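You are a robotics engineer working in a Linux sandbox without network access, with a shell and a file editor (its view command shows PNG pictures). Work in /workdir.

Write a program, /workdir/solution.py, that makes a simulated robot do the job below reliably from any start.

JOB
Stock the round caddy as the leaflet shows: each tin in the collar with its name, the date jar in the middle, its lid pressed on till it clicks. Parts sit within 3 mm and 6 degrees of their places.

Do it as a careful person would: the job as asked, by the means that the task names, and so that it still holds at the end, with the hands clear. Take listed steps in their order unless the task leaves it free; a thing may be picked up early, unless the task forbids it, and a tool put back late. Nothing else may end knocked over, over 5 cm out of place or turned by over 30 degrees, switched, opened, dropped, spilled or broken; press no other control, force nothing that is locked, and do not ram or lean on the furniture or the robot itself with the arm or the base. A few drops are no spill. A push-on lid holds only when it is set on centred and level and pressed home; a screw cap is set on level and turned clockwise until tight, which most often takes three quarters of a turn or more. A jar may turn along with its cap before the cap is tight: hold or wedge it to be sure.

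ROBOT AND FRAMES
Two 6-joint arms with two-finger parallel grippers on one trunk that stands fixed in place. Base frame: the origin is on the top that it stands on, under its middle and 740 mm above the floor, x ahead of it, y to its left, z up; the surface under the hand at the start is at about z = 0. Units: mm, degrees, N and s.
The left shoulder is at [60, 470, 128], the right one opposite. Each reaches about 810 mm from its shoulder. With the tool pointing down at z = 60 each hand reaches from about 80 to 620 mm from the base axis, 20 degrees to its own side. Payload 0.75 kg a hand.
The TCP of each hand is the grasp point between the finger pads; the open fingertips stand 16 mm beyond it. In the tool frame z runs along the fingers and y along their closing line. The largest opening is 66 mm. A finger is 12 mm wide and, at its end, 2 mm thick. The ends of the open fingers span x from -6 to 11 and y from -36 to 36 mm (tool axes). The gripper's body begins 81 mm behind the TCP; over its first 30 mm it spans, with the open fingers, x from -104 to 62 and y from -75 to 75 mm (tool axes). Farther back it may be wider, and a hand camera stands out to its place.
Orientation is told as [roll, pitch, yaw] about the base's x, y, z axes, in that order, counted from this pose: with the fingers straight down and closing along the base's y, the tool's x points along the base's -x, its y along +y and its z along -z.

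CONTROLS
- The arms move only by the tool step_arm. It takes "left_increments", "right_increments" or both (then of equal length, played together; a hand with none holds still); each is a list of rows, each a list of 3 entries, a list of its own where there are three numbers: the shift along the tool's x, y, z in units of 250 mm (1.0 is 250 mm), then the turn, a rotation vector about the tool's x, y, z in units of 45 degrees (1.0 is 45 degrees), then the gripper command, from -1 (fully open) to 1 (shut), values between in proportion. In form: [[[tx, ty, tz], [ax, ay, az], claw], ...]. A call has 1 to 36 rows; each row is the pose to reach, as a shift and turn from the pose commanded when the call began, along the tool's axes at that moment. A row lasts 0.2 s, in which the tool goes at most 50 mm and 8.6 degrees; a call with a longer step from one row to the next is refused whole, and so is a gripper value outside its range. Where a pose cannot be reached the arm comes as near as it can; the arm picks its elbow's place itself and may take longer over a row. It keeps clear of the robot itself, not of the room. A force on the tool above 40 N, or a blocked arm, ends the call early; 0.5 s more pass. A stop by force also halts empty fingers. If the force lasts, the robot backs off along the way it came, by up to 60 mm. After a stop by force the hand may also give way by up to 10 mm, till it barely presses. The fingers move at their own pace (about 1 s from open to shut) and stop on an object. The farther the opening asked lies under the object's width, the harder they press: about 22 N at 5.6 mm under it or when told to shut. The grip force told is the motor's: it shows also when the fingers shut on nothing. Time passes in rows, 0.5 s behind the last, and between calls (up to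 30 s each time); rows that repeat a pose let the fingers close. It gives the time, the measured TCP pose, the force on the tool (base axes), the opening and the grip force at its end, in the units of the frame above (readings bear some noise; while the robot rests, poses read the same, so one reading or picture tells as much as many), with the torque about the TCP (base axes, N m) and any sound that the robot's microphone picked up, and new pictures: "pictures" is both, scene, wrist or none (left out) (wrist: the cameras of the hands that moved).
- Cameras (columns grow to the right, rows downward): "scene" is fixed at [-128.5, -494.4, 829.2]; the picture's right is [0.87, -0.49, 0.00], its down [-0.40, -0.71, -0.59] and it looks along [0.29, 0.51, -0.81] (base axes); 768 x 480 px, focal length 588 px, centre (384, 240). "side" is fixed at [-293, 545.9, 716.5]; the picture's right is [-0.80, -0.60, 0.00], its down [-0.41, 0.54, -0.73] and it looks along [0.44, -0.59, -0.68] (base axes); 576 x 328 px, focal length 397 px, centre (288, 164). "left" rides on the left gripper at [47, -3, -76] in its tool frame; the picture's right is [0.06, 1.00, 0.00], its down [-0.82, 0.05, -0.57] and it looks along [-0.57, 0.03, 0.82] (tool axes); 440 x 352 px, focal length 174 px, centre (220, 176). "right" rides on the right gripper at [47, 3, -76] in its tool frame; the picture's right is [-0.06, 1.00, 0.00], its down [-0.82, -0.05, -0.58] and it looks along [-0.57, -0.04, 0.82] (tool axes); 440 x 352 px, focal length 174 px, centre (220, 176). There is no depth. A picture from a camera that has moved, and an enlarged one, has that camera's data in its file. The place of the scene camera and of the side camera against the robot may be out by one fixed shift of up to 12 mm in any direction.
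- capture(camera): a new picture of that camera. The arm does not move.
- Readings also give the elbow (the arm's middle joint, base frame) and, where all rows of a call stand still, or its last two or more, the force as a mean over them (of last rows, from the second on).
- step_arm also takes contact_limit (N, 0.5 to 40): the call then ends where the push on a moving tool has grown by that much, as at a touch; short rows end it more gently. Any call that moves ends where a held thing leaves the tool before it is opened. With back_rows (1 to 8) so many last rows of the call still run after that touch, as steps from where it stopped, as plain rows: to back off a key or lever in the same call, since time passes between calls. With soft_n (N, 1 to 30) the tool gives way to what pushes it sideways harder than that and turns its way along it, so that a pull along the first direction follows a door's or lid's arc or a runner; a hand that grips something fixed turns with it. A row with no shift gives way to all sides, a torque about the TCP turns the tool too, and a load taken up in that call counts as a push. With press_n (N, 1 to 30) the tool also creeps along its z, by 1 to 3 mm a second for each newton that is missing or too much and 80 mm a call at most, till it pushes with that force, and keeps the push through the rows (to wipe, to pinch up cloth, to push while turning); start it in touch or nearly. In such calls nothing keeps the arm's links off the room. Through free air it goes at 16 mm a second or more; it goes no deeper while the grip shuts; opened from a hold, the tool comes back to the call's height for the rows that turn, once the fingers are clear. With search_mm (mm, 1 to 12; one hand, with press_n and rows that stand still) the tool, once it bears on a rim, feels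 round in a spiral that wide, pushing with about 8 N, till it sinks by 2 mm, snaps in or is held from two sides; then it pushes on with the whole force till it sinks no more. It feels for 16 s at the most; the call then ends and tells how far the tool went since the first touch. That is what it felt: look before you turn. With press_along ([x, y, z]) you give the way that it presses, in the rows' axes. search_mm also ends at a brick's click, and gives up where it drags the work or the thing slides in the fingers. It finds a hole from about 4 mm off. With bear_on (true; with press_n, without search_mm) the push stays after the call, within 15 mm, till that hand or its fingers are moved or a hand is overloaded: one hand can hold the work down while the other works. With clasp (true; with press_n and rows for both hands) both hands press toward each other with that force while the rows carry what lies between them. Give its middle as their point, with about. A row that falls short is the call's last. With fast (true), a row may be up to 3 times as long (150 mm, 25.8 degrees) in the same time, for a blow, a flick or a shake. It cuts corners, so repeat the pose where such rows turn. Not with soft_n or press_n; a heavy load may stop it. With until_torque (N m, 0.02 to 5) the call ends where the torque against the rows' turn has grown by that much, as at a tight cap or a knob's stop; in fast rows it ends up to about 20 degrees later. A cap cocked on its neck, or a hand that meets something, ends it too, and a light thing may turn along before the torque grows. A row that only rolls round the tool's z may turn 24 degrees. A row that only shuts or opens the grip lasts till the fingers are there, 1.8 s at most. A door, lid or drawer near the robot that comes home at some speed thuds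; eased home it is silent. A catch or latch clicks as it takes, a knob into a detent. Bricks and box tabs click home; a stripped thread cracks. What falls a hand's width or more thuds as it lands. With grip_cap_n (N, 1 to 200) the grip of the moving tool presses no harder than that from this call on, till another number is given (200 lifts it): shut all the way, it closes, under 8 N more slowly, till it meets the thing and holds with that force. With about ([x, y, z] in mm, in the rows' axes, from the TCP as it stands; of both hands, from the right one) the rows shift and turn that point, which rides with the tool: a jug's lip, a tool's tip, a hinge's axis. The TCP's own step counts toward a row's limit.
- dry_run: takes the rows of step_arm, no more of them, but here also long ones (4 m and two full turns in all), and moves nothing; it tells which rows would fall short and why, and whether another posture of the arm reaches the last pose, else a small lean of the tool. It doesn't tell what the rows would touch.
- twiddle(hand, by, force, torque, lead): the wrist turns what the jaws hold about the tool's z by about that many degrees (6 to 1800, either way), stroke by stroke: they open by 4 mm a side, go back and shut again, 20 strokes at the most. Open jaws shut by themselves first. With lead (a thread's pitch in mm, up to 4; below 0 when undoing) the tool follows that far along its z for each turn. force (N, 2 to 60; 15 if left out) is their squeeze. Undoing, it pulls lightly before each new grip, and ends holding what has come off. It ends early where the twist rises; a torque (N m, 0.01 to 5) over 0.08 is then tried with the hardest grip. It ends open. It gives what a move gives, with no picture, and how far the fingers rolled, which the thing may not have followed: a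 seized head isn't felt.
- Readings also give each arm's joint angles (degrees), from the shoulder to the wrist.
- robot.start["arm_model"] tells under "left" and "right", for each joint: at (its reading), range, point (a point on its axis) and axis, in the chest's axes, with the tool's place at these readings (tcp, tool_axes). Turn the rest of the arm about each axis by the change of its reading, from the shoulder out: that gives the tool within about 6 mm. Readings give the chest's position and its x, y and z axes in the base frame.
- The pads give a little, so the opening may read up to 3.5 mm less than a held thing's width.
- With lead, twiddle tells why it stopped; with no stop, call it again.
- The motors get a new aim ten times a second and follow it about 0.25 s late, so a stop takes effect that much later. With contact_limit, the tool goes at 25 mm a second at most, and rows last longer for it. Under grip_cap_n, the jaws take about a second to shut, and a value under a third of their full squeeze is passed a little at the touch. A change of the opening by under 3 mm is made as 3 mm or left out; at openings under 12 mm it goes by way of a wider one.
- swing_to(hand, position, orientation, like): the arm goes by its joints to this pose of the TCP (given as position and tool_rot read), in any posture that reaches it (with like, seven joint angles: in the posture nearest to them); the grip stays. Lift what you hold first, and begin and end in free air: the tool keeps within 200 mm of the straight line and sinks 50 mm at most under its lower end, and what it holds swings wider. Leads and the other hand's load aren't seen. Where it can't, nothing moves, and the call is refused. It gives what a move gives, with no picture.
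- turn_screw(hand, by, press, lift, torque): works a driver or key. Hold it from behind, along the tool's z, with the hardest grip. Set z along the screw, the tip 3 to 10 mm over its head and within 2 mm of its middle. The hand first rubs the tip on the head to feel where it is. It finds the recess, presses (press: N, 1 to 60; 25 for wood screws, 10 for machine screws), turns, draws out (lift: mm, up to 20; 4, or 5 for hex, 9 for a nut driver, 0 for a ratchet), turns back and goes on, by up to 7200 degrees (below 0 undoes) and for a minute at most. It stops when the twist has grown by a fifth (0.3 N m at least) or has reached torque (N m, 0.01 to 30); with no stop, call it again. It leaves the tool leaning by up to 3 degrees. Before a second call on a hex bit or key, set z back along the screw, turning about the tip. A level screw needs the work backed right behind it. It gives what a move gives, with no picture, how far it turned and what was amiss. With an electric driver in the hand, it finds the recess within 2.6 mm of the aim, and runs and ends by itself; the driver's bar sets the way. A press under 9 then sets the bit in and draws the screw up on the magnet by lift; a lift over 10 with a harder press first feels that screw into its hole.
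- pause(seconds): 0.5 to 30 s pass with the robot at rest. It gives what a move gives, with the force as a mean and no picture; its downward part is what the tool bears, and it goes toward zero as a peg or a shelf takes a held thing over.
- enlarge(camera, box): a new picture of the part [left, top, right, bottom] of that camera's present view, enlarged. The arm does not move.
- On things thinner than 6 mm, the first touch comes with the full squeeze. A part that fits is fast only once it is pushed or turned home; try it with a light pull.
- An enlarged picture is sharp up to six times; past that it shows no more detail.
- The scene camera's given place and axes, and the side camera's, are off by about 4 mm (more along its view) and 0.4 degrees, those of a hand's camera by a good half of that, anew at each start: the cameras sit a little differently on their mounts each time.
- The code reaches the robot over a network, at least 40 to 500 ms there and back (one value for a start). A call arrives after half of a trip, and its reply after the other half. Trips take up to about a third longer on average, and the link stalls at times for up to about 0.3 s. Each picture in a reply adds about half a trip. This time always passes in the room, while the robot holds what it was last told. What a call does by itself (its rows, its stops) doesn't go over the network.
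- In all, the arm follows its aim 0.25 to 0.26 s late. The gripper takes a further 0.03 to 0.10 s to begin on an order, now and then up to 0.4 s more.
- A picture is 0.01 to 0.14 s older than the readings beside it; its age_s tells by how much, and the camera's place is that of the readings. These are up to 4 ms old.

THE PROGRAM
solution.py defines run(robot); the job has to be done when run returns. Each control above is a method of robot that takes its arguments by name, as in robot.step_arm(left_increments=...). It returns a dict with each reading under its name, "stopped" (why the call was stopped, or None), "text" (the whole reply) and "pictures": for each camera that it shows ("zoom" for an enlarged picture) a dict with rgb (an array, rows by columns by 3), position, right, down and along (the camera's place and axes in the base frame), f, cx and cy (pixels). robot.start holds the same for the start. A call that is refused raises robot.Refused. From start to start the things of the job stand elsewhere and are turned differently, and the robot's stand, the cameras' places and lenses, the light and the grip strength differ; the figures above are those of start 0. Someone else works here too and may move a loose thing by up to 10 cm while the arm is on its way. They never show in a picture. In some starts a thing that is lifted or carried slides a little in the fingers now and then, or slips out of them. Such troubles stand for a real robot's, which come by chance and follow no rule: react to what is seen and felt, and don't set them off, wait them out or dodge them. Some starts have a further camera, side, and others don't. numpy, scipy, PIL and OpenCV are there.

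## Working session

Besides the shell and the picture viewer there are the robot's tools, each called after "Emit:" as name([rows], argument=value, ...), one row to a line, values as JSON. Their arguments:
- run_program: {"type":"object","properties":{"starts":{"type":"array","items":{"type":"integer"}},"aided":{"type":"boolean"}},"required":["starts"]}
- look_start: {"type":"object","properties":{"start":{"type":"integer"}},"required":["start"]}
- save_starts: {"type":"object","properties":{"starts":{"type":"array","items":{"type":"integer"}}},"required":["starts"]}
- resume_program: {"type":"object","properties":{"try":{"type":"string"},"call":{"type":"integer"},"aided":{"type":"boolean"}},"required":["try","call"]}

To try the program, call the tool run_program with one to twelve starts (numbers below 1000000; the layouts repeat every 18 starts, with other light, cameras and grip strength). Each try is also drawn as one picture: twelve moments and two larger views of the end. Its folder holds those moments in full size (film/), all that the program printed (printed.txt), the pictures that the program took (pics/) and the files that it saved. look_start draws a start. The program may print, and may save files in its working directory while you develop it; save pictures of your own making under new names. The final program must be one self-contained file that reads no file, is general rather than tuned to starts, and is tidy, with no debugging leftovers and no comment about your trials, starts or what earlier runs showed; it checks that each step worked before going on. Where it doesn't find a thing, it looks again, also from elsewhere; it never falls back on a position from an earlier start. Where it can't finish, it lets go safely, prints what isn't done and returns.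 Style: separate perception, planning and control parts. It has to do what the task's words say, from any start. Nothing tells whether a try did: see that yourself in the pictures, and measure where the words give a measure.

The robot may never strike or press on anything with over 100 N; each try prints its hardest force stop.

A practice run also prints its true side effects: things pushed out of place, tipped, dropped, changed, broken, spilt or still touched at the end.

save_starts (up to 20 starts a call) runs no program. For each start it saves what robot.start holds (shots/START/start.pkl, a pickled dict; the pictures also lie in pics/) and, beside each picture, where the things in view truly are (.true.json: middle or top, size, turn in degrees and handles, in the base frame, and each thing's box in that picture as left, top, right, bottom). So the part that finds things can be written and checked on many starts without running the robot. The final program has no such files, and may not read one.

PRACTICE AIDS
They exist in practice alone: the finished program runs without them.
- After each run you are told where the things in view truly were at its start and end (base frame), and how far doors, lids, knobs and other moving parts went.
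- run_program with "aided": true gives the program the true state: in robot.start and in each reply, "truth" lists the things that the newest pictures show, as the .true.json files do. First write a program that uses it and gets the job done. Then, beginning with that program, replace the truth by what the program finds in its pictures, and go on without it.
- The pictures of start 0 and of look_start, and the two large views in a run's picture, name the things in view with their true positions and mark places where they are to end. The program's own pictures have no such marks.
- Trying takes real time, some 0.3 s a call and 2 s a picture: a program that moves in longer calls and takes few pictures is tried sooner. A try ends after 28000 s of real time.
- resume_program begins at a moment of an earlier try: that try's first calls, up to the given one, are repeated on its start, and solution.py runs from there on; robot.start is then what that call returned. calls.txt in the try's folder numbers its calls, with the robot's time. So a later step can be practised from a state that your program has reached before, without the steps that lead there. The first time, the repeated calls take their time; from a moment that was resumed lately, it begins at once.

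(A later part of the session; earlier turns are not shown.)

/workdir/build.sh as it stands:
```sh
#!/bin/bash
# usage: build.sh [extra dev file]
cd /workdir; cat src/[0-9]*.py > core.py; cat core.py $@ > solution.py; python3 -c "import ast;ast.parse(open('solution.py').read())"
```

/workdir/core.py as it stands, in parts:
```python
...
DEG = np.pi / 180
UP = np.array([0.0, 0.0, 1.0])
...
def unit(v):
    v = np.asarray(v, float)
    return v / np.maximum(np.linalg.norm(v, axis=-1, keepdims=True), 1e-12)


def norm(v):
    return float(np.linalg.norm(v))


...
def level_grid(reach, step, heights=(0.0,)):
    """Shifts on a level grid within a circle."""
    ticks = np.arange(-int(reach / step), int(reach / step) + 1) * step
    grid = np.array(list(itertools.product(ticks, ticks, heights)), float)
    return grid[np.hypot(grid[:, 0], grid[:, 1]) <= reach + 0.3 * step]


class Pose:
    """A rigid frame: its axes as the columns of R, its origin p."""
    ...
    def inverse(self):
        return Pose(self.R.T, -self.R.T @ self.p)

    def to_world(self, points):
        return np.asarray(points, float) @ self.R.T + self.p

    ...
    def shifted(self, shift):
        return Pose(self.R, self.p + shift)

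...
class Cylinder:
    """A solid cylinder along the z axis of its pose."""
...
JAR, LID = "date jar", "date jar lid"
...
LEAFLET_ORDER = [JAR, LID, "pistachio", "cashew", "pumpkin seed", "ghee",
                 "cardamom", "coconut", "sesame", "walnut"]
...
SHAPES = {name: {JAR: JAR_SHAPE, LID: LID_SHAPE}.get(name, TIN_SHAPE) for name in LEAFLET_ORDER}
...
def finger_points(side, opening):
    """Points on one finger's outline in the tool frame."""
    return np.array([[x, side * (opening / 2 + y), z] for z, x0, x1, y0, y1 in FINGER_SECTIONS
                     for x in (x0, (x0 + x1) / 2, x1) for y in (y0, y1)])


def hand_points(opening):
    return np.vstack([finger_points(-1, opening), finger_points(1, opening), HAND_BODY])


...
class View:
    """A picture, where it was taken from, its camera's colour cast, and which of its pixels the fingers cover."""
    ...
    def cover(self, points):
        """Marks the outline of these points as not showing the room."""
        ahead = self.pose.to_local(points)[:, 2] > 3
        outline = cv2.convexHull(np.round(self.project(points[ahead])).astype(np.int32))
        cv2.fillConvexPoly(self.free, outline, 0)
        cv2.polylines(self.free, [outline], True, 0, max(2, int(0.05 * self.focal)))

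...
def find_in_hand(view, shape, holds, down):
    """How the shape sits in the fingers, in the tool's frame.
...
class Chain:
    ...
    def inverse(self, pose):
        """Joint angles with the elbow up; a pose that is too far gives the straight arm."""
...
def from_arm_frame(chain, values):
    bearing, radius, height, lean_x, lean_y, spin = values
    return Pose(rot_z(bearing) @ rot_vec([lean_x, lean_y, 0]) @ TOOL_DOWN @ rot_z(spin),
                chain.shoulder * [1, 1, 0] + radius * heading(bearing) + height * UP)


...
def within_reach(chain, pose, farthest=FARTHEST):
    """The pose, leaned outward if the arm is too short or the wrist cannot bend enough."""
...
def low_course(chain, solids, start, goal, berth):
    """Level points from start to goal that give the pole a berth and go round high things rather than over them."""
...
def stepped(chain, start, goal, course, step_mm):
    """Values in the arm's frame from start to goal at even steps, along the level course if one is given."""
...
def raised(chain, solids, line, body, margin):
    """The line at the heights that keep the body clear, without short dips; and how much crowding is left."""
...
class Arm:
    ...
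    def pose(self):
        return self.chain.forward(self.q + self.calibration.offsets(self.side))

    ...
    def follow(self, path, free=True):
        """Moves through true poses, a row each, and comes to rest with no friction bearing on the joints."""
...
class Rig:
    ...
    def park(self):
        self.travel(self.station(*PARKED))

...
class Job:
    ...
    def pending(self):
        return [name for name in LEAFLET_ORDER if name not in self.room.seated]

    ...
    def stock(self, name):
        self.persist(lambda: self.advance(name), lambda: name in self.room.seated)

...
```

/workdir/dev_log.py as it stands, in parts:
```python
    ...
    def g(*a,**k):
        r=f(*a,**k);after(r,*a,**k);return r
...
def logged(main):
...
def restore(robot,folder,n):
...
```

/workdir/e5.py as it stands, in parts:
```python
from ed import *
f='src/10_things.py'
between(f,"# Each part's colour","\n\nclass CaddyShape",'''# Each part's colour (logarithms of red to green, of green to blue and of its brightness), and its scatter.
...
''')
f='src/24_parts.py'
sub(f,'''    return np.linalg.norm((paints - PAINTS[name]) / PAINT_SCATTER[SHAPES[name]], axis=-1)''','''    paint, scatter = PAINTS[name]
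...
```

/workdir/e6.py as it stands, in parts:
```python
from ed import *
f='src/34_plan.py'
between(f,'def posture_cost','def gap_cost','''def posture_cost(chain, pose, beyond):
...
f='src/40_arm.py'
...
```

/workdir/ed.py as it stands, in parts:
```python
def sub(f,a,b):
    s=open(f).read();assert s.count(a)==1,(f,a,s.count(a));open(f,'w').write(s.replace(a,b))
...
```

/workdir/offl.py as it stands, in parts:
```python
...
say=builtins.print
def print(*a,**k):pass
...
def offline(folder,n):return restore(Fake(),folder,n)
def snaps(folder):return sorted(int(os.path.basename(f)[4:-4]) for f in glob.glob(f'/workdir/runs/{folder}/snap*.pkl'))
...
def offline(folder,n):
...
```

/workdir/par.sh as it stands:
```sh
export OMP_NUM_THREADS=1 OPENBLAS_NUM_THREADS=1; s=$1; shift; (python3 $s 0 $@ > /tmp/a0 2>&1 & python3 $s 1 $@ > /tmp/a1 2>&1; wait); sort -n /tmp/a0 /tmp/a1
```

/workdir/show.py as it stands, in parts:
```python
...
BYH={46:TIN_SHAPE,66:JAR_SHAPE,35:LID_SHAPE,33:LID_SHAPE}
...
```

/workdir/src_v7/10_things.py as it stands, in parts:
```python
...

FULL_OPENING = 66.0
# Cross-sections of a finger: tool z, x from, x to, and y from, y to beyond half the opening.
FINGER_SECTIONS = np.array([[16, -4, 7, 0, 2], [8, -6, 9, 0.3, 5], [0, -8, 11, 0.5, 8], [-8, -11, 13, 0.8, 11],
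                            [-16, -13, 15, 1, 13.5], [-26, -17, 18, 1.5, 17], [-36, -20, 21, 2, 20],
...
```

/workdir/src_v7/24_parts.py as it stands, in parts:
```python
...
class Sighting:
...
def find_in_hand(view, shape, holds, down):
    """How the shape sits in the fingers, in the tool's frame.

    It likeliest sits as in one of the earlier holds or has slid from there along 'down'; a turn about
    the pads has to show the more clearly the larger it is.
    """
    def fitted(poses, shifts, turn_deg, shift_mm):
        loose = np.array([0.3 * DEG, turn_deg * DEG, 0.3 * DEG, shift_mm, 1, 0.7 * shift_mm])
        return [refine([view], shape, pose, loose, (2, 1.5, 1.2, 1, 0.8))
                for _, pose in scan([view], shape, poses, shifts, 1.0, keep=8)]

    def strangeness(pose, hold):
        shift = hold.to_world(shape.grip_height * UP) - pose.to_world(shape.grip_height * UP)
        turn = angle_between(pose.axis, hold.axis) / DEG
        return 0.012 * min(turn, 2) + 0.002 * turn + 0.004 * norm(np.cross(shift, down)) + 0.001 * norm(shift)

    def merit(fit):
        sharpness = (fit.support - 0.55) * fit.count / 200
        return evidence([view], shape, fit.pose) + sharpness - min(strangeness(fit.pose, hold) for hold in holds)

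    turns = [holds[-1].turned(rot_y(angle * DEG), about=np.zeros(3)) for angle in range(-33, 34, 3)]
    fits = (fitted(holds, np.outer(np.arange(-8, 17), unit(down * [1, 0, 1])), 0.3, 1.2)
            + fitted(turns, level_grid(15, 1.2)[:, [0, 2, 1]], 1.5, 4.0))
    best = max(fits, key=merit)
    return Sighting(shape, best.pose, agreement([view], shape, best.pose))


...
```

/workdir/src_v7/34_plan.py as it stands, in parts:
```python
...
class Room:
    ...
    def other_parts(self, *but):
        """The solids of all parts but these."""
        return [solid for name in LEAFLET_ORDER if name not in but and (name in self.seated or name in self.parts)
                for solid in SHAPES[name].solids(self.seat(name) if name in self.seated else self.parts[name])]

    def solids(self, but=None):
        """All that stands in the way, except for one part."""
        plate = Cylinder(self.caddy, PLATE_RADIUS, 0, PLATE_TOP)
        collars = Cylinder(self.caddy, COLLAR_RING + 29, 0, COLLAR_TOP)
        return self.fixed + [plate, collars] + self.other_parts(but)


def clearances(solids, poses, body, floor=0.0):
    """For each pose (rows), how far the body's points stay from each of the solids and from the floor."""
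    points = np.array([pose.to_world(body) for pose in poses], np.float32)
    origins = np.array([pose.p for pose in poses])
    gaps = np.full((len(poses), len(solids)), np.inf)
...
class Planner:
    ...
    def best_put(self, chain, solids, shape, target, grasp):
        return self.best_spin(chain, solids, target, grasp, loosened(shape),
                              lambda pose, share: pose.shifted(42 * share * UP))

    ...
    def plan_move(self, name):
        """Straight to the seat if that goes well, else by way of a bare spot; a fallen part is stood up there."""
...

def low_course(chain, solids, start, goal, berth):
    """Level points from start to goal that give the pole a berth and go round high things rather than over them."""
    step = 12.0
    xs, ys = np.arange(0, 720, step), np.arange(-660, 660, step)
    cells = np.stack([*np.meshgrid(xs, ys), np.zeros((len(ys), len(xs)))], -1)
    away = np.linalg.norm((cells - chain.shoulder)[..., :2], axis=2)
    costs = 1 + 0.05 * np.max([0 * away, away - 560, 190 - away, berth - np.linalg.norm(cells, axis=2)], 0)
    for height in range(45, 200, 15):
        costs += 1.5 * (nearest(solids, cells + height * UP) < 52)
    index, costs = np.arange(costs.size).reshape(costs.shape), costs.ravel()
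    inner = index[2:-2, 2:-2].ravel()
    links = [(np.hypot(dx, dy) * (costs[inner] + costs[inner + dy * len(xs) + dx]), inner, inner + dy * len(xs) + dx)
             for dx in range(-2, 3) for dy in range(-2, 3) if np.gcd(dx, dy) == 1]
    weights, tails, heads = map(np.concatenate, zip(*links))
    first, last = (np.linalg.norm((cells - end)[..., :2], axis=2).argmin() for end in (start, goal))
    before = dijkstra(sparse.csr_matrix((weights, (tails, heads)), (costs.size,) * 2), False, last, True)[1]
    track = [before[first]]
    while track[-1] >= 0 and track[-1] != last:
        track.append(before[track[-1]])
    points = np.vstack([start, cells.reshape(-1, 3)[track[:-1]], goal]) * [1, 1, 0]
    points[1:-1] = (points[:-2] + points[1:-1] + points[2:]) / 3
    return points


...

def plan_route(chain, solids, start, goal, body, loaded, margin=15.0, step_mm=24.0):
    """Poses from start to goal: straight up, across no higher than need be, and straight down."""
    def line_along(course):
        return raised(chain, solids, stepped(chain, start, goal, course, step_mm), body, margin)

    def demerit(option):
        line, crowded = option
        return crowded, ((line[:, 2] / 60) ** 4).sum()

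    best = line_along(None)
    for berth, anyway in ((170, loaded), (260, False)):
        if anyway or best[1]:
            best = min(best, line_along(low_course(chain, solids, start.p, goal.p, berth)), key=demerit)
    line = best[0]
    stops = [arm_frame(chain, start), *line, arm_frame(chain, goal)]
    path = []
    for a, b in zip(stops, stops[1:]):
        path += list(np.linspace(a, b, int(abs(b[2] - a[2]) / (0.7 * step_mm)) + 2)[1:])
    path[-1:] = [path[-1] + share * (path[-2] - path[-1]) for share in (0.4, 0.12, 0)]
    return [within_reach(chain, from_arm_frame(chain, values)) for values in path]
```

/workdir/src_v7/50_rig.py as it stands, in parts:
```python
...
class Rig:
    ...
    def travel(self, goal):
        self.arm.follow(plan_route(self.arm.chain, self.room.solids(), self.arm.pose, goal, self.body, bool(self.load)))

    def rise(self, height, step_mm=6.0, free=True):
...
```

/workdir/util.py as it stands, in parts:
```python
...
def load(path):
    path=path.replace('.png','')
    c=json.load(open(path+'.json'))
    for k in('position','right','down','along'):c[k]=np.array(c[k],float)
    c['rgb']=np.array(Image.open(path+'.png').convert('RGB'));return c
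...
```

```bash
cd /workdir; cat > t_hand8.py <<'E'
from show import *
import time,core
np.set_printoptions(precision=1)
cases=pickle.load(open('v/holds.pkl','rb'));half=int(sys.argv[1]);out={}
t0=time.time()
for i,c in enumerate(cases):
    if i%2!=half:continue
    pic,op,m,cast=c['view'];v=View(pic,Pose(*m),cast)
    for s in(-1,1):v.cover(finger_points(s,op))
    tool=Pose(*c['tool']);f=find_in_hand(v,BYH[c['h']],[Pose(*x) for x in c['holds']],-UP@tool.R);part=tool@f.pose
    out[i]=(part.to_world(c['h']/2*UP)[2]-c['z'],part.lean/DEG-c['tilt'],f.agreement,f.pose.p)
pickle.dump(out,open(f'v/h_{sys.argv[2]}_{half}.pkl','wb'));print('time',(time.time()-t0)/len(out))
E
cat > t_hand9.py <<'E'
import pickle,sys,numpy as np
np.set_printoptions(precision=1,suppress=True)
cases=pickle.load(open('v/holds.pkl','rb'))
R={n:{**pickle.load(open(f'v/h_{n}_0.pkl','rb')),**pickle.load(open(f'v/h_{n}_1.pkl','rb'))} for n in sys.argv[1:]}
bad=lambda r:abs(r[0])>4.5 or abs(r[1])>6 or r[2]<.28
for i,c in enumerate(cases):
    if any(bad(R[n][i]) for n in R) and c['tilt']<60:print(c['run'],c['k'],c['name'][:8],'slid %.0f tilt %d'%(c['slid'],c['tilt']),*[' | %5.1f %5.1f %.2f'%R[n][i][:3] for n in R])
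print({n:sum(bad(R[n][i]) for i in R[n] if cases[i]['tilt']<60) for n in R})
E
bash par.sh t_hand8.py old; python3 t_hand9.py old
```

```text
time 0.13397660668576236
time 0.13592745681101664
018_start22 38 date jar slid 1 tilt 1  |   2.1  15.5 0.54
018_start22 39 date jar slid 0 tilt 2  |   1.8  12.5 0.57
018_start22 40 date jar slid 0 tilt 3  |   2.0  11.2 0.58
018_start22 41 date jar slid 1 tilt 4  |   1.9  11.0 0.56
018_start22 42 date jar slid 0 tilt 4  |   2.0   8.9 0.60
018_start22 43 date jar slid 1 tilt 5  |   2.2   7.4 0.60
018_start22 46 date jar slid 1 tilt 6  |   1.5   6.7 0.54
018_start24 50 date jar slid -2 tilt 29  |   2.7 -28.9 0.28
018_start24 51 date jar slid -2 tilt 29  |   1.8 -28.8 0.31
021_start41 102 coconut  slid 0 tilt 7  |   0.7  -6.0 0.36
021_start41 106 coconut  slid 0 tilt 7  |   2.8  -7.0 0.42
021_start46 32 date jar slid -10 tilt 27  |   6.7  -3.1 0.44
021_start46 33 date jar slid -10 tilt 26  |   5.4  -2.4 0.43
021_start47 85 cardamom slid -1 tilt 7  |  -0.7  -6.6 0.59
027_start21 86 ghee tin slid 18 tilt 5  |   4.7   2.4 0.44
027_start26 255 walnut t slid 1 tilt 8  |   0.6  -7.4 0.48
029_start18 48 pistachi slid -1 tilt 8  |  -0.6  -7.5 0.65
029_start18 49 pistachi slid -0 tilt 8  |   0.9  -7.6 0.64
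029_start18 50 pistachi slid -1 tilt 11  |  -0.6 -10.5 0.64
029_start18 51 pistachi slid -1 tilt 11  |  -0.9 -10.6 0.64
029_start18 52 pistachi slid -1 tilt 15  |  -1.2 -14.4 0.62
029_start18 53 pistachi slid -2 tilt 15  |  -1.6 -14.7 0.62
029_start18 54 pistachi slid -1 tilt 15  |  -0.8 -14.8 0.63
029_start18 55 pistachi slid -2 tilt 15  |  -1.5 -14.6 0.61
029_start18 56 pistachi slid -1 tilt 14  |  -1.5 -13.6 0.61
029_start18 57 pistachi slid -1 tilt 14  |  -1.4 -13.8 0.62
029_start36 560 date jar slid -1 tilt 8  |  -3.6  -7.8 0.31
029_start38 92 cardamom slid 6 tilt 1  |   6.0   0.1 0.61
029_start38 93 cardamom slid 5 tilt 0  |   5.6   0.2 0.62
029_start42 72 cashew t slid -1 tilt 38  |  -3.9 -21.0 0.62
029_start44 54 cashew t slid 21 tilt 15  |   4.0 -12.0 0.62
032_start103 77 coconut  slid -2 tilt 7  |  -1.0  -6.9 0.59
032_start95 100 coconut  slid 23 tilt 2  |  10.5   3.6 0.45
032_start96 71 ghee tin slid 21 tilt 26  |  17.9 -24.8 0.18
032_start96 72 ghee tin slid 21 tilt 25  |   6.7  -3.3 0.47
033_start96 3 ghee tin slid 23 tilt 0  |   8.3   1.7 0.50
033_start96 4 ghee tin slid 23 tilt 0  |  10.1   2.3 0.44
033_start96 5 ghee tin slid 23 tilt 0  |   7.6   3.6 0.47
033_start96 6 ghee tin slid 23 tilt 1  |   8.0  -0.7 0.52
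033_start96 7 ghee tin slid 22 tilt 8  |   6.2  -4.8 0.50
{'old': np.int64(40)}
```

```bash
cd /workdir; python3 - <<'E'
from ed import *
f='src/24_parts.py'
sub(f,"""    fits = (fitted(holds, np.outer(np.arange(-8, 17), unit(down * [1, 0, 1])), 0.3, 1.2)
            + fitted(turns, level_grid(15, 1.2)[:, [0, 2, 1]], 1.5, 4.0))""",
"""    slide = unit(down * [1, 0, 1])
    fits = (fitted(holds, np.outer(np.arange(-8, LONGEST_SLIDE), slide), 0.3, 1.2)
            + fitted(turns, 6 * slide + level_grid(LONGEST_SLIDE - 6, 1.2)[:, [0, 2, 1]], 1.5, 4.0))""")
sub('src/10_things.py',"FULL_OPENING = 66.0\n","FULL_OPENING = 66.0\nLONGEST_SLIDE = 26.0  # a part that slides farther has left the fingertips\n")
E
./build.sh; bash par.sh t_hand8.py new; python3 t_hand9.py old new
```

```text
time 0.1708099325641398
time 0.17218556472971122
018_start22 38 date jar slid 1 tilt 1  |   2.1  15.5 0.54  |   2.2  15.2 0.54
018_start22 39 date jar slid 0 tilt 2  |   1.8  12.5 0.57  |   1.7  13.3 0.57
018_start22 40 date jar slid 0 tilt 3  |   2.0  11.2 0.58  |   2.0  11.3 0.58
018_start22 41 date jar slid 1 tilt 4  |   1.9  11.0 0.56  |   1.9  11.0 0.56
018_start22 42 date jar slid 0 tilt 4  |   2.0   8.9 0.60  |   2.1   9.0 0.60
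018_start22 43 date jar slid 1 tilt 5  |   2.2   7.4 0.60  |   2.3   7.3 0.59
018_start22 46 date jar slid 1 tilt 6  |   1.5   6.7 0.54  |   1.5   6.7 0.54
018_start24 50 date jar slid -2 tilt 29  |   2.7 -28.9 0.28  |   2.7 -28.9 0.28
018_start24 51 date jar slid -2 tilt 29  |   1.8 -28.8 0.31  |   1.8 -28.8 0.31
021_start41 102 coconut  slid 0 tilt 7  |   0.7  -6.0 0.36  |   0.7  -6.0 0.36
021_start41 106 coconut  slid 0 tilt 7  |   2.8  -7.0 0.42  |   2.8  -7.0 0.42
021_start46 32 date jar slid -10 tilt 27  |   6.7  -3.1 0.44  |   3.6  -5.2 0.43
021_start46 33 date jar slid -10 tilt 26  |   5.4  -2.4 0.43  |   1.2  -6.0 0.42
021_start47 85 cardamom slid -1 tilt 7  |  -0.7  -6.6 0.59  |   3.0   0.7 0.58
027_start21 86 ghee tin slid 18 tilt 5  |   4.7   2.4 0.44  |  -0.6  -0.4 0.65
027_start26 255 walnut t slid 1 tilt 8  |   0.6  -7.4 0.48  |   0.4  -7.6 0.48
029_start18 48 pistachi slid -1 tilt 8  |  -0.6  -7.5 0.65  |  -0.5  -7.5 0.65
029_start18 49 pistachi slid -0 tilt 8  |   0.9  -7.6 0.64  |   0.9  -7.6 0.64
029_start18 50 pistachi slid -1 tilt 11  |  -0.6 -10.5 0.64  |  -0.6 -10.5 0.64
029_start18 51 pistachi slid -1 tilt 11  |  -0.9 -10.6 0.64  |  -1.0 -10.3 0.64
029_start18 52 pistachi slid -1 tilt 15  |  -1.2 -14.4 0.62  |  -1.2 -14.3 0.63
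029_start18 53 pistachi slid -2 tilt 15  |  -1.6 -14.7 0.62  |  -1.6 -14.6 0.62
029_start18 54 pistachi slid -1 tilt 15  |  -0.8 -14.8 0.63  |  -0.8 -14.8 0.63
029_start18 55 pistachi slid -2 tilt 15  |  -1.5 -14.6 0.61  |  -1.3 -14.8 0.61
029_start18 56 pistachi slid -1 tilt 14  |  -1.5 -13.6 0.61  |  -1.4 -13.6 0.62
029_start18 57 pistachi slid -1 tilt 14  |  -1.4 -13.8 0.62  |  -1.4 -13.8 0.62
029_start18 58 pistachi slid -2 tilt 17  |  -0.6  -1.7 0.65  |  -1.2 -17.0 0.59
029_start36 560 date jar slid -1 tilt 8  |  -3.6  -7.8 0.31  |  -3.6  -7.8 0.31
029_start38 92 cardamom slid 6 tilt 1  |   6.0   0.1 0.61  |   5.9  -0.1 0.61
029_start38 93 cardamom slid 5 tilt 0  |   5.6   0.2 0.62  |   5.6   0.1 0.62
029_start42 72 cashew t slid -1 tilt 38  |  -3.9 -21.0 0.62  |  -3.9 -21.1 0.62
029_start42 134 coconut  slid 16 tilt 14  |   1.9  -0.1 0.50  |  -2.4 -10.1 0.55
029_start44 54 cashew t slid 21 tilt 15  |   4.0 -12.0 0.62  |  -0.9  -2.6 0.73
032_start103 77 coconut  slid -2 tilt 7  |  -1.0  -6.9 0.59  |  -0.8  -6.7 0.60
032_start95 100 coconut  slid 23 tilt 2  |  10.5   3.6 0.45  |   0.6  -1.9 0.70
032_start96 71 ghee tin slid 21 tilt 26  |  17.9 -24.8 0.18  |   0.8  -1.1 0.56
032_start96 72 ghee tin slid 21 tilt 25  |   6.7  -3.3 0.47  |   2.1   0.2 0.56
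033_start96 3 ghee tin slid 23 tilt 0  |   8.3   1.7 0.50  |   0.7   0.2 0.68
033_start96 4 ghee tin slid 23 tilt 0  |  10.1   2.3 0.44  |   1.5   0.2 0.66
033_start96 5 ghee tin slid 23 tilt 0  |   7.6   3.6 0.47  |   0.3   0.1 0.65
033_start96 6 ghee tin slid 23 tilt 1  |   8.0  -0.7 0.52  |   0.5  -0.2 0.64
033_start96 7 ghee tin slid 22 tilt 8  |   6.2  -4.8 0.50  |  -0.2  -0.2 0.67
{'old': np.int64(40), 'new': np.int64(30)}
```

```bash
cd /workdir; cat t_audit.py; cat offl.py; cat t_route2.py
```

```text
from offl import *
folder=sys.argv[1];rng=np.random.default_rng(int(folder[9:]))
def route_gaps(room,r,body,start,goal):
    far=[p for p in r if min(norm((p.p-e.p)[:2]) for e in (start,goal))>12] or r[-1:]
    return clearances(room.other_parts(),far,body,-1e3).min(),clearances(room.fixed,far,body,-1e3).min()
seen=set()
for n in snaps(folder):
    job=offline(folder,n);room=job.room;rig=job.rig;todo=[k for k in LEAFLET_ORDER if k not in room.seated]
    if not todo or todo[0] not in room.parts or rig.load or todo[0] in seen:continue
    name=todo[0];seen.add(name);sp=SHAPES[name];home=room.parts[name]
    for rep in range(3):
        if rep:
            for _ in range(200):
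                p=home.p+rng.uniform(40,100)*heading(rng.uniform(0,7));p[2]=rng.choice([0,10])
                if nearest(room.solids(but=name),p+15*UP)>sp.radius+12 and p[0]>40:break
            else:continue
            room.parts[name]=Pose(p=p)
        part=room.parts[name]
        try:m=job.planner.plan_move(name)
        except Trouble:say(folder,name.replace(' ','_'),rep,'NOWAY',part.p,'gap %.0f'%(nearest(room.solids(but=name),part.p+15*UP)-sp.radius));continue
        ch=rig.chains[m.side];rig.arm=rig.arms[m.side];solids=room.solids(but=name)
        gp=clearances(solids,[backed(m.tool,b) for b in (0,15,30)],hand_points(open_for(sp))).min()
        look=within_reach(ch,backed(m.tool,LOOK_BACK));gl=clearances(solids,[look],hand_points(66)).min()
        start=rig.arm.pose;body=rig.body
        a=route_gaps(room,plan_route(ch,room.solids(),start,look,body,False),body,start,look)
        room.parts.pop(name);start=m.tool.shifted(18*UP);c,tool=job.planner.best_put(ch,room.solids(),sp,m.target,m.hold.inverse())
        gq=clearances(room.solids(),[tool],hand_points(loosened(sp))).min()
        goal=tool.shifted((28 if m.final else 16)*UP);body=np.vstack([hand_points(sp.grip_width),m.hold.to_world(sp.skin)])
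        b=route_gaps(room,plan_route(ch,room.solids(),start,goal,body,True),body,start,goal)
        say(folder,name.replace(' ','_'),rep,'cost %.1f'%m.cost,'final' if m.final else 'aside','pick %.1f look %.1f put %.1f appr %.1f %.1f carry %.1f %.1f'%(gp,gl,gq,*a,*b),part.p)
        room.parts[name]=part
# offline job from a snapshot (logging silenced; use say())
import sys,os,pickle,time,glob,builtins,collections
exec(open('/workdir/core.py').read()+open('/workdir/dev_log.py').read())
say=builtins.print
def print(*a,**k):pass
class Fake:
    Refused=Exception;start=None;n=0
def offline(folder,n):return restore(Fake(),folder,n)
def snaps(folder):return sorted(int(os.path.basename(f)[4:-4]) for f in glob.glob(f'/workdir/runs/{folder}/snap*.pkl'))
def shots_of(folder):return pickle.load(open(f'/workdir/runs/{folder}/shots.pkl','rb'))['shots']
def as_shot(s):return Shot(s['side'],s['q'],s['opening'],s['picture'])
def truth_of(shots):
    T={}
    for s in shots:
        t=s['truth'];t=t['things'] if isinstance(t,dict) else t
        T.update({x['name'].replace(' tin',''):x for x in t or []})
    return T
def sheet(ims,cols,out='v/a.png'):
    h=max(i.shape[0] for i in ims);w=max(i.shape[1] for i in ims)
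    M=np.zeros((h*((len(ims)+cols-1)//cols),w*cols,3),np.uint8)
    for k,i in enumerate(ims):M[k//cols*h:k//cols*h+i.shape[0],k%cols*w:k%cols*w+i.shape[1]]=np.clip(i,0,255)
    cv2.imwrite(out,M[...,::-1])
def survey_case(f,n):
    job=offline(f,snaps(f)[0]);S=shots_of(f)[:n];T=truth_of(S);views=job.scout.views(map(as_shot,S))
    off=np.r_[job.room.caddy.p[:2]-T['round caddy']['centre'][:2],0]
    return job,S,views,{k:(np.array(x['centre'])+off,x['tilt'],x) for k,x in T.items()}
def survey_set():
    L=pickle.load(open('/workdir/set.pkl','rb'));seen={}
    for f,n in L:seen[f[4:]]=(f,n)
    return sorted(seen.values())
_off=offline;_CAST={}
def offline(folder,n):
    job=_off(folder,n)
    if folder not in _CAST:
        c='/workdir/runs/%s/cast.pkl'%folder
        if not os.path.exists(c):
            S=shots_of(folder)[:28];j=_off(folder,snaps(folder)[0])
            pickle.dump({s:colour_cast(j.scout.views([as_shot(x) for x in S if x['side']==s]),j.room.bare_spots) for s in SIDES},open(c,'wb'))
        _CAST[folder]=pickle.load(open(c,'rb'))
    job.rig.calibration.casts=_CAST[folder];return job
def crop(v,sh,p,size=150,half=48,dots=True):
    m=sh.middle(p);ctr=v.project(m);s=half/v.pixel_size(m);h=size/2;M=np.array([[h/s,0,h-ctr[0]*h/s],[0,h/s,h-ctr[1]*h/s]])
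    im=cv2.warpAffine(v.rgb,M,(size,size),flags=cv2.INTER_CUBIC)
    if dots:
        for q in v.edge_points(sh,p)[1]@M[:,:2].T+M[:,2]:cv2.circle(im,(int(round(q[0])),int(round(q[1]))),0,(0,255,255),-1)
    return im
def crops(views,sh,p,n=4,text='',**k):
    row=[crop(v,sh,p,**k) for v in best_views(views,sh.middle(p))[:n]];size=k.get('size',150)
    row+=[np.zeros((size,size,3),np.uint8) for _ in range(n-len(row))];cv2.putText(row[0],text,(2,12),0,.42,(255,0,0),1);return row
from offl import *
res=[]
for folder in sys.argv[1:]:
    for n in snaps(folder):
        try: job=offline(folder,n)
        except Exception as e: continue
        room=job.room;todo=[k for k in LEAFLET_ORDER if k not in room.seated]
        if not todo or todo[0] not in room.parts or job.rig.load:continue
        name=todo[0];sp=SHAPES[name]
        try:m=job.planner.plan_move(name)
        except Trouble:continue
        ch=job.rig.chains[m.side];part=room.parts.pop(name)
        start=m.tool.shifted(18*UP);c,tool=job.planner.best_put(ch,room.solids(),sp,m.target,m.hold.inverse())
        goal=tool.shifted((28 if m.final else 16)*UP)
        body=np.vstack([hand_points(sp.grip_width),m.hold.to_world(sp.skin)])
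        r=plan_route(ch,room.solids(),start,goal,body,True)
        far=[p for p in r if min(norm((p.p-e.p)[:2]) for e in (start,goal))>12] or r[:1]
        g=clearances(room.other_parts(),far,body,-1e3).min();f=clearances(room.fixed,far,body,-1e3).min()
        lf=clearances(room.fixed[-1:],far,body,-1e3).min()
        say(folder,name.replace(' ','_'),'%.1f %.1f %.1f'%(g,f,lf),'%.0f'%max(p.p[2] for p in far),len(r))
```

```bash
cd /workdir; python3 - <<'E'
from ed import *
sub('src/34_plan.py','''        return self.fixed + [plate, collars] + self.other_parts(but)
''','''        return self.fixed + [plate, collars] + self.other_parts(but)

    def headroom(self):
        """Extra space over the parts, for a load that passes over them and may hang lower than last seen."""
        return [Cylinder(solid.pose.shifted(12 * UP), solid.radius - 3, solid.low, solid.high)
                for solid in self.other_parts()]
''')
sub('src/50_rig.py','''        self.arm.follow(plan_route(self.arm.chain, self.room.solids(), self.arm.pose, goal, self.body, bool(self.load)))
''','''        solids = self.room.solids() + (self.room.headroom() if self.load else [])
        self.arm.follow(plan_route(self.arm.chain, solids, self.arm.pose, goal, self.body, bool(self.load)))
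''')
E
./build.sh; cat > t_route3.py <<'E'
from offl import *
folders=[os.path.basename(f) for f in sorted(glob.glob('runs/03[12]*'))][int(sys.argv[1])::2]
for folder in folders:
    seen=set()
    for n in snaps(folder):
        job=offline(folder,n)
        room=job.room;todo=[k for k in LEAFLET_ORDER if k not in room.seated]
        if not todo or todo[0] not in room.parts or job.rig.load or todo[0] in seen:continue
        name=todo[0];sp=SHAPES[name];seen.add(name)
        try:m=job.planner.plan_move(name)
        except Trouble:continue
        ch=job.rig.chains[m.side];part=room.parts.pop(name)
        start=m.tool.shifted(18*UP);c,tool=job.planner.best_put(ch,room.solids(),sp,m.target,m.hold.inverse())
        goal=tool.shifted((28 if m.final else 16)*UP);skin=m.hold.to_world(sp.skin)
        body=np.vstack([hand_points(sp.grip_width),skin]);out=[]
        for extra in ([],room.headroom()):
            r=plan_route(ch,room.solids()+extra,start,goal,body,True)
            far=[p for p in r if min(norm((p.p-e.p)[:2]) for e in (start,goal))>12] or r[:1]
            others=[s for s in room.other_parts(JAR if name==LID else None)]
            z=[(p@m.hold).p[2] for p in r]
            out+=[clearances(others,[p.shifted(-23*UP) for p in far],skin,-1e3).min(),clearances(room.solids(),far,body,-1e3).min(),np.mean(z),max(z)]
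        say(folder,name.replace(' ','_'),*['%.1f'%x for x in out])
E
time bash par.sh t_route3.py > v/r3.txt; python3 - <<'E'
import numpy as np
L=[l.split() for l in open('/workdir/v/r3.txt')];A=np.array([l[2:] for l in L],float);print(len(A))
for n,a in(('old',A[:,:4]),('new',A[:,4:])):print(n,'slid gap<2:',(a[:,0]<2).sum(),'<0',(a[:,0]<0).sum(),'min gap',np.sort(a[:,1])[:4],'mean z',a[:,2].mean().round(1),'max z',a[:,3].mean().round(1),a[:,3].max())
for l,a in zip(L,A):
    if a[4]<3 or a[7]-a[3]>20:print(*l)
E
```

```text
240
old slid gap<2: 24 <0 22 min gap [8.  8.4 8.4 9.2] mean z 51.7 max z 80.0 166.5
new slid gap<2: 0 <0 0 min gap [-11.2  -9.3  -8.7   6. ] mean z 52.7 max z 81.6 166.5
031_start90 coconut -6.9 16.1 67.6 113.5 3.3 -11.2 82.4 135.5
032_start108 sesame 24.6 9.2 46.8 78.0 8.2 27.8 95.8 145.9
032_start126 sesame 24.5 9.2 45.9 78.0 6.6 26.1 95.9 145.3
real	1m36.048s
user	3m2.629s
sys	0m1.350s
```

```bash
cd /workdir; awk '$8<7' v/r3.txt; cat > t_route4.py <<'E'
from offl import *
import core
folder,want=sys.argv[1:3]
for n in snaps(folder):
    job=offline(folder,n)
    room=job.room;todo=[k for k in LEAFLET_ORDER if k not in room.seated]
    if not todo or todo[0]!=want or todo[0] not in room.parts or job.rig.load:continue
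    name=todo[0];sp=SHAPES[name];m=job.planner.plan_move(name)
    ch=job.rig.chains[m.side];part=room.parts.pop(name)
    start=m.tool.shifted(18*UP);c,tool=job.planner.best_put(ch,room.solids(),sp,m.target,m.hold.inverse())
    goal=tool.shifted((28 if m.final else 16)*UP);skin=m.hold.to_world(sp.skin)
    body=np.vstack([hand_points(sp.grip_width),skin]);S=room.solids()
    say(m.side,start.p,goal.p)
    for extra in ([],room.headroom()):
        for b in (None,170,260):
            line,cr=raised(ch,S+extra,stepped(ch,start,goal,b and low_course(ch,S+extra,start.p,goal.p,b),24),body,15)
            r=[within_reach(ch,from_arm_frame(ch,v)) for v in line];G=clearances(S,r,body,-1e3)
            say(len(extra),b,'crowded',cr,'h %.0f'%((line[:,2]/60)**4).sum(),' '.join('%d,%d,%d(%.0f:%d)'%(*p.p,g.min(),g.argmin()) for p,g in list(zip(r,G))[::2]))
    break
E
python3 t_route4.py 031_start90 coconut; python3 t_route4.py 032_start108 sesame
```

```text
031_start90 coconut -6.9 16.1 67.6 113.5 3.3 -11.2 82.4 135.5
032_start108 coconut -6.6 16.4 74.9 150.6 4.5 -9.3 88.0 150.6
032_start108 walnut -4.1 8.0 63.4 86.8 7.5 6.0 69.2 98.8
032_start126 coconut -6.6 16.4 73.8 150.3 4.4 -8.7 87.9 150.3
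left [ 94.9 338.2  65.5] [179.6 -74.6  84. ]
0 None crowded 11 h 560 94,338,149(16:4) 104,299,71(39:2) 113,260,71(54:16) 122,221,71(54:16) 131,181,73(33:0) 139,142,117(13:1) 147,103,118(-3:1) 155,63,132(-11:1) 162,24,164(-9:1) 169,-15,165(1:1) 176,-54,165(15:1)
0 170 crowded 39 h 3789 94,338,149(16:4) 96,299,71(37:2) 89,262,71(74:2) 84,224,71(49:0) 84,185,90(7:1) 84,147,90(-22:1) 89,109,273(-34:1) 101,73,267(-42:1) 113,36,231(-46:1) 123,0,231(-27:1) 138,-35,231(-12:1) 162,-65,231(-10:1)
0 260 crowded 0 h 347 94,338,149(16:4) 101,296,70(40:2) 133,270,70(50:16) 169,247,70(42:16) 200,219,71(45:17) 230,189,73(30:9) 258,157,86(24:15) 288,127,111(20:17) 294,87,119(19:17) 288,45,120(16:18) 288,3,121(17:18) 273,-35,123(19:19) 241,-63,124(21:20) 200,-72,124(22:13)
12 None crowded 11 h 655 94,338,149(16:4) 104,299,71(39:2) 113,260,71(54:16) 122,221,71(54:16) 131,181,73(33:0) 139,142,129(13:1) 147,103,130(-3:1) 155,63,132(-11:1) 162,24,170(-9:1) 169,-15,171(1:1) 176,-54,171(15:1)
12 170 crowded 39 h 3789 94,338,149(16:4) 96,299,71(37:2) 89,262,71(74:2) 84,224,71(49:0) 84,185,90(7:1) 84,147,90(-22:1) 89,109,273(-34:1) 98,72,267(-43:1) 112,36,231(-47:1) 123,0,231(-27:1) 138,-35,231(-12:1) 162,-65,231(-10:1)
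12 260 crowded 36 h 3785 94,338,149(16:4) 96,299,71(37:2) 104,261,71(60:16) 117,225,71(54:16) 118,186,84(28:1) 105,150,86(-10:1) 96,112,273(-34:1) 98,74,267(-44:1) 112,37,231(-49:1) 122,0,231(-29:1) 138,-35,231(-12:1) 162,-65,231(-10:1)
left [317.7 194.6  65. ] [134.9 -30.8  84. ]
0 None crowded 0 h 539 317,194,75(56:8) 304,158,75(28:9) 286,123,119(23:17) 264,89,122(21:17) 238,55,167(30:15) 208,24,169(21:15) 173,-4,169(21:15) 134,-30,169(44:1)
0 170 crowded 0 h 73 317,194,68(53:8) 270,191,68(39:9) 224,191,70(32:9) 177,185,72(29:9) 133,168,74(28:9) 93,145,76(30:9) 91,102,84(25:1) 106,57,86(9:1) 119,12,88(21:10) 134,-30,114(18:21)
0 260 crowded 1 h 73 317,194,68(53:8) 271,191,68(39:9) 226,191,70(32:9) 180,191,72(35:9) 137,175,74(32:9) 104,145,76(26:9) 96,100,84(23:10) 107,56,86(10:1) 120,11,88(21:10) 134,-30,114(18:21)
12 None crowded 0 h 714 317,194,75(56:8) 304,158,75(28:9) 286,123,131(34:17) 264,89,134(33:17) 238,55,179(38:15) 208,24,181(33:15) 173,-4,181(33:15) 134,-30,181(44:1)
12 170 crowded 1 h 73 317,194,68(53:8) 271,191,68(39:9) 224,191,70(32:9) 178,185,72(29:9) 134,168,74(28:9) 94,145,76(30:9) 91,103,84(25:1) 103,57,86(7:1) 119,13,88(21:10) 134,-30,114(18:21)
12 260 crowded 1 h 73 317,194,68(53:8) 271,191,68(39:9) 226,191,70(32:9) 180,191,72(35:9) 137,175,74(32:9) 104,145,76(26:9) 96,100,84(23:10) 104,56,86(7:1) 119,12,88(21:10) 134,-30,114(18:21)
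```

```bash
cd /workdir; python3 - <<'E'
from ed import *
f='src/34_plan.py'
sub(f,'''def plan_route(chain, solids, start, goal, body, loaded, margin=15.0, step_mm=24.0):
    """Poses from start to goal: straight up, across no higher than need be, and straight down."""
    def line_along(course):
        return raised(chain, solids, stepped(chain, start, goal, course, step_mm), body, margin)
''','''def plan_route(chain, room, start, goal, body, loaded, margin=15.0, step_mm=24.0):
    """Poses from start to goal: straight up, across no higher than need be, and straight down."""
    solids, headroom = room.solids(), room.headroom() if loaded else []

    def line_along(course):
        return raised(chain, solids + headroom, stepped(chain, start, goal, course, step_mm), body, margin)
''')
sub(f,'''    costs = 1 + 0.05 * np.max([0 * away, away - 560, 190 - away, berth - np.linalg.norm(cells, axis=2)], 0)
''','''    costs = 1 + 0.05 * np.max([0 * away, away - 560, 190 - away], 0)
    costs += (np.maximum(berth - np.linalg.norm(cells, axis=2), 0) / 40) ** 2
''')
sub('src/50_rig.py','''        solids = self.room.solids() + (self.room.headroom() if self.load else [])
        self.arm.follow(plan_route(self.arm.chain, solids, self.arm.pose, goal, self.body, bool(self.load)))
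''','''        self.arm.follow(plan_route(self.arm.chain, self.room, self.arm.pose, goal, self.body, bool(self.load)))
''')
sub('t_route3.py',"for extra in ([],room.headroom()):\n            r=plan_route(ch,room.solids()+extra,start,goal,body,True)","for extra in ([],room.headroom()):\n            room.headroom=lambda:extra\n            r=plan_route(ch,room,start,goal,body,True)")
s=open('t_audit.py').read().replace('plan_route(ch,room.solids(),','plan_route(ch,room,');open('t_audit.py','w').write(s)
E
./build.sh; bash par.sh t_route3.py > v/r3b.txt; cat > t_r3.py <<'E'
import numpy as np,sys
O={tuple(l.split()[:2]):np.array(l.split()[2:6],float) for l in open('/workdir/v/r3.txt')}
L=[l.split() for l in open(sys.argv[1])];A=np.array([l[2:] for l in L],float);print(len(A));B=np.array([O[tuple(l[:2])] for l in L])
for n,a in(('v7',B),('quad',A[:,:4]),('new',A[:,4:])):print(n,'slid gap<2:',(a[:,0]<2).sum(),'<0',(a[:,0]<0).sum(),'min gap',np.sort(a[:,1])[:4],'mean z',a[:,2].mean().round(1),'max z',a[:,3].mean().round(1),a[:,3].max())
for l,a,b in zip(L,A,B):
    if a[4]<3 or a[7]-b[3]>20 or a[5]<8:print(*l,b)
E
python3 t_r3.py v/r3b.txt
```

```text
240
v7 slid gap<2: 24 <0 22 min gap [8.  8.4 8.4 9.2] mean z 51.7 max z 80.0 166.5
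quad slid gap<2: 28 <0 26 min gap [ 8.4  9.   9.1 11.5] mean z 52.1 max z 80.7 166.5
new slid gap<2: 0 <0 0 min gap [ 8.4  9.   9.1 11.5] mean z 53.0 max z 82.3 166.5
031_start83 coconut -2.9 16.4 72.4 133.0 5.4 27.2 78.5 145.0 [27.2 19.7 43.9 78. ]
031_start90 walnut -4.7 18.0 69.9 110.8 7.0 23.4 76.3 121.2 [-4.   8.4 63.5 86.9]
032_start108 walnut -4.7 16.1 67.9 104.8 6.9 26.1 73.8 116.8 [-4.1  8.  63.4 86.8]
032_start126 walnut -4.5 18.0 70.0 110.8 7.0 23.4 76.4 121.3 [-4.1  8.4 63.6 86.9]
032_start98 coconut -2.8 17.0 77.6 133.8 6.3 28.2 84.0 145.8 [29.4 17.5 45.6 78. ]
```

```bash
cd /workdir; python3 - <<'E'
from ed import *
f='src/34_plan.py'
sub(f,'''def low_course(chain, solids, start, goal, berth):''','''def low_course(chain, solids, start, goal, berth, toll):''')
sub(f,'''    costs = 1 + 0.05 * np.max([0 * away, away - 560, 190 - away], 0)
    costs += (np.maximum(berth - np.linalg.norm(cells, axis=2), 0) / 40) ** 2
''','''    costs = 1 + toll * np.max([0 * away, away - 560, 190 - away, berth - np.linalg.norm(cells, axis=2)], 0)
''')
sub(f,'''    for berth, anyway in ((170, loaded), (260, False)):
        if anyway or best[1]:
            best = min(best, line_along(low_course(chain, solids, start.p, goal.p, berth)), key=demerit)
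''','''    for berth, toll, anyway in ((170, 0.05, loaded), (260, 0.05, False), (260, 0.2, False)):
        if anyway or best[1]:
            best = min(best, line_along(low_course(chain, solids, start.p, goal.p, berth, toll)), key=demerit)
''')
E
./build.sh; bash par.sh t_route3.py > v/r3c.txt; python3 t_r3.py v/r3c.txt
```

```text
240
v7 slid gap<2: 24 <0 22 min gap [8.  8.4 8.4 9.2] mean z 51.7 max z 80.0 166.5
quad slid gap<2: 24 <0 22 min gap [8.4 8.4 9.2 9.2] mean z 51.7 max z 80.1 166.5
new slid gap<2: 0 <0 0 min gap [8.4 8.4 9.2 9.2] mean z 52.5 max z 81.6 166.5
032_start108 walnut -2.8 17.7 63.1 111.3 8.8 17.7 67.6 123.4 [-4.1  8.  63.4 86.8]
```

```bash
cd /workdir; cat > dev_g.py <<'E'

def main(robot):
    job=restore(robot,'032_start96',203);JOB[:]=[job]
    for n in job.pending[:2]:job.stock(n)
    job.rig.park()
run=logged(main)
E
./build.sh dev_log.py dev_g.py
```

```text
(no output)
```

Emit:
resume_program(try="032_start96", call=203, aided=true)

```text
start 96: the program ran to its end; ended at 636 s after 64 calls; force stops 0; side effects: none; picture: runs/034_start96/film.png
truly, at the start (base frame, mm): round caddy middle [305.0, 0.0, 16.0], turned -90.0 degrees; walnut tin middle [159.0, -209.0, 28.0], turned -59.0 degrees; sesame tin middle [440.0, 206.0, 31.0], turned 150.0 degrees; coconut tin middle [128.0, 336.0, 23.0], turned -38.0 degrees; cardamom tin middle [236.0, -322.0, 33.0], turned 77.0 degrees; ghee tin middle [222.0, 223.0, 33.0], turned -90.0 degrees; pumpkin seed tin middle [315.0, -185.0, 33.0], turned 11.0 degrees; cashew tin middle [417.0, 335.0, 33.0], turned -116.0 degrees; pistachio tin middle [305.0, 223.0, 33.0], turned -90.0 degrees; date jar middle [443.0, -276.0, 40.0], turned -102.0 degrees; date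 jar lid middle [328.0, -319.0, 28.0], turned 7.0 degrees; jar board middle [305.0, -265.0, 5.0], turned -90.0 degrees; tin board middle [305.0, 265.0, 5.0], turned -90.0 degrees; leaflet middle [586.0, -29.0, 133.0], turned -88.0 degrees
truly, at the end (base frame, mm): round caddy middle [305.0, 0.0, 16.0], turned -90.0 degrees; walnut tin middle [159.0, -209.0, 28.0], turned -59.0 degrees; sesame tin middle [440.0, 206.0, 31.0], turned 150.0 degrees; coconut tin middle [128.0, 336.0, 23.0], turned -38.0 degrees; cardamom tin middle [337.0, -76.0, 43.0], turned 107.0 degrees; ghee tin middle [380.0, -32.0, 43.0], turned -82.0 degrees; pumpkin seed tin middle [381.0, 31.0, 43.0], turned 77.0 degrees; cashew tin middle [336.0, 77.0, 43.0], turned -71.0 degrees; pistachio tin middle [273.0, 76.0, 43.0], turned -105.0 degrees; date jar middle [305.0, 1.0, 53.0], turned -134.0 degrees; date jar lid middle [305.0, 1.0, 97.0], turned 37.0 degrees; tin board middle [305.0, 265.0, 5.0], turned -90.0 degrees; jar board middle [305.0, -265.0, 5.0], turned -90.0 degrees
```

```bash
cd /workdir; cat runs/034_start96/log.txt | cut -c1-170 | head -60
```

```text
== call 203 ghee
  plan ghee left 2.1 tilt 10 final from [219.8 225.3  11.1] 0
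      MOVED pumpkin seed tin [315.0, -185.0, 33.0] 11.0 0 -> [381.0, 31.0, 43.0] 77.0 0
      MOVED cashew tin [417.0, 335.0, 33.0] -116.0 0 -> [336.0, 77.0, 43.0] -71.0 0
      MOVED pistachio tin [305.0, 223.0, 33.0] -90.0 0 -> [273.0, 76.0, 43.0] -105.0 0
      MOVED date jar [443.0, -276.0, 40.0] -102.0 20 -> [305.0, 1.0, 53.0] -134.0 0
      MOVED date jar lid [328.0, -319.0, 28.0] 7.0 0 -> [305.0, 1.0, 97.0] 37.0 0
      shot 0 left t=507 [213.4 236.3 121.1] open 65.7 true ([222.0, 223.0, 33.0], -90.0, 0)
        confirmed ghee [221.4 225.1   9.1] 0 0.67 1.3
          straight [218.4 230.2  78.6] err [-0.2 -0.4 -0.2] [0.1 0.1 0.2] F [-0.3, -1.2, 0.0]
      shot 1 left t=511 [218.3 229.9  78.4] open 65.7 true ([222.0, 223.0, 33.0], -90.0, 0)
        confirmed ghee [221.7 224.9   8.7] 0 0.70 1.1
          straight [221.7 224.9  44.7] err [-0.7 -0.2  0.1] [ 0.1  0.1 -0.4] F [-1.7, -0.4, -1.2]
          straight [221.2 224.6  63. ] err [-1.3  0.4 -0.3] [ 0.1 -0.  -0. ] F [0.5, 2.3, -3.8]
      shot 2 left t=519 [219.8 225.   62.8] open 48.6 true ([221.0, 223.0, 51.0], -90.0, 0)
        in hand 0.62 [ 6.1  0.4 34.8] [-9.9  0.1]
      route 27 219,225,66 281,196,67 347,184,70 403,144,74 439,103,92 434,71,132 402,12,133 381,-28,121 381,-28,88
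      shot 3 left t=527 [381.8 -28.3  79.1] open 48.6 true ([380.0, -31.0, 66.0], -83.0, 0)
        in hand 0.62 [ 6.2  0.4 34.9] [-10.    0.1]
        caddy 0.87 n=118 [0.1 0.1 0.3] [ 0.  0. -0.] at [306.5   2.6] 0.3
          straight [381.8 -27.9  73.6] err [-0.8  0.5 -2. ] [ 0.3  0.2 -0.1] F [-0.5, 2.4, -4.2]
          straight [381.8 -27.9  73.6] err [-0.9 -0.5 -2.5] [-0.   0.2 -0.1] F [12.6, -21.6, 2.3]
          straight [381.8 -27.9  73.6] err [-1.   0.6 -1.9] [ 0.2  0.2 -0.1] F [12.8, -21.3, 1.3]
          straight [381.8 -27.9  73.6] err [-0.8 -0.3  0.9] [-0.1  0.1 -0.1] F [11.8, -18.0, 3.4]
      shot 4 left t=536 [380.9 -28.   74.4] open 48.6 true ([380.0, -31.0, 62.0], -83.0, 0)
        in hand 0.63 [ 6.2  0.4 34.8] [-10.    0.1]
        caddy 0.86 n=101 [0.  0.1 0.5] [ 0.1 -0.1  0. ] at [306.5   2.6] 0.3
          straight [381.7 -27.8  73.8] err [-0.4 -0.  -2.2] [0.1 0.1 0. ] F [9.6, -14.0, 0.5]
          straight [381.7 -27.8  73.8] err [-0.5  0.4 -0.8] [0.1 0.1 0. ] F [11.6, -18.0, 1.5]
          straight [381.7 -27.8  73.8] err [-0.6  0.2 -0.4] [0.1 0.1 0. ] F [3.3, -3.0, -2.9]
          straight [381.7 -27.8  73.8] err [-0.9 -0.6  1.2] [-0.2  0.2  0.1] F [11.8, -18.1, 2.5]
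      shot 5 left t=544 [380.8 -28.5  74.9] open 48.6 true ([379.0, -31.0, 62.0], -83.0, 0)
        in hand 0.63 [ 6.3  0.4 34.7] [-10.1   0.1]
        caddy 0.85 n=107 [-0.   0.1  0.4] [ 0.1  0.  -0. ] at [306.5   2.6] 0.3
          straight [381.7 -27.9  73.6] err [-1.   0.3  1.6] [0.1 0.1 0. ] F [-9.7, 17.0, -6.8]
          straight [381.7 -27.9  73.6] err [-1.   0.7 -1.1] [0.2 0.2 0.1] F [-7.8, 14.0, -5.4]
          straight [381.7 -27.9  73.6] err [-0.6  0.3  1.2] [0.1 0.1 0.1] F [-10.7, 16.0, -6.3]
          straight [381.7 -27.9  73.6] err [-0.6  0.4 -1.7] [0.1 0.1 0.1] F [5.6, -8.1, -0.6]
      shot 6 left t=553 [381.1 -27.6  72. ] open 48.6 true ([379.0, -30.0, 60.0], -83.0, 0)
        in hand 0.62 [ 6.2  0.4 34.7] [-10.    0.1]
        caddy 0.86 n=88 [0.1 0.1 0.4] [ 0.1 -0.1  0. ] at [306.8   2.6] 0.3
          straight [382.  -27.9  73.7] err [-1.1  0.7  0.7] [ 0.1  0.2 -0. ] F [-2.8, 7.9, -4.9]
          straight [382.  -27.9  73.7] err [-0.8  0.3  0.8] [-0.   0.1 -0. ] F [-3.9, 6.7, -4.4]
          straight [382.  -27.9  73.7] err [-0.7  0.4  2. ] [ 0.   0.1 -0. ] F [-9.9, 17.1, -6.1]
          straight [382.  -27.9  73.7] err [-0.6  0.  -1.1] [-0.   0.2 -0. ] F [3.4, -5.1, -2.2]
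      shot 7 left t=561 [381.4 -27.9  72.8] open 48.6 true ([380.0, -31.0, 61.0], -83.0, 0)
        in hand 0.62 [ 6.3  0.4 34.6] [-10.    0.1]
        caddy 0.88 n=90 [-0.   0.1  0.4] [0.2 0.  0. ] at [306.8   2.6] 0.3
          straight [382.1 -28.   53.4] err [-0.1 -0.7  2.9] [-0.3 -0.1 -0. ] F [-2.4, 5.0, -3.4]
   lowered [-0.1 -0.9  0.9]
          straight [382.  -28.7  97.6] err [-0.2 -0.4 -0.9] [-0.1  0.1 -0. ] F [-3.2, 6.1, -5.4]
      shot 8 left t=571 [381.7 -29.   97. ] open 55.5 true ([380.0, -32.0, 43.0], -82.0, 0)
        caddy 0.85 n=153 [-0.1  0.   0.3] [0.  0.1 0. ] at [306.8   2.6] 0.3
   SEAT ghee True ('0.68 1.6 0.2', array([-0.2, -0.5, -0.7]))
== call 241 cardamom
  plan cardamom right 0.1 tilt 0 final from [ 237.3 -320.2    9.5] 0
      shot 9 right t=588 [ 237.5 -320.   121.5] open 65.7 true ([236.0, -322.0, 33.0], 77.0, 0)
        confirmed cardamom [ 237.9 -320.     7.4] 0 0.71 1.1
          straight [ 237.9 -320.    77.4] err [0.5 0.3 0.6] [ 0.1 -0.2  0. ] F [1.3, 1.0, -1.3]
      shot 10 right t=592 [ 238.3 -319.7   77.9] open 65.7 true ([236.0, -322.0, 33.0], 77.0, 0)
```

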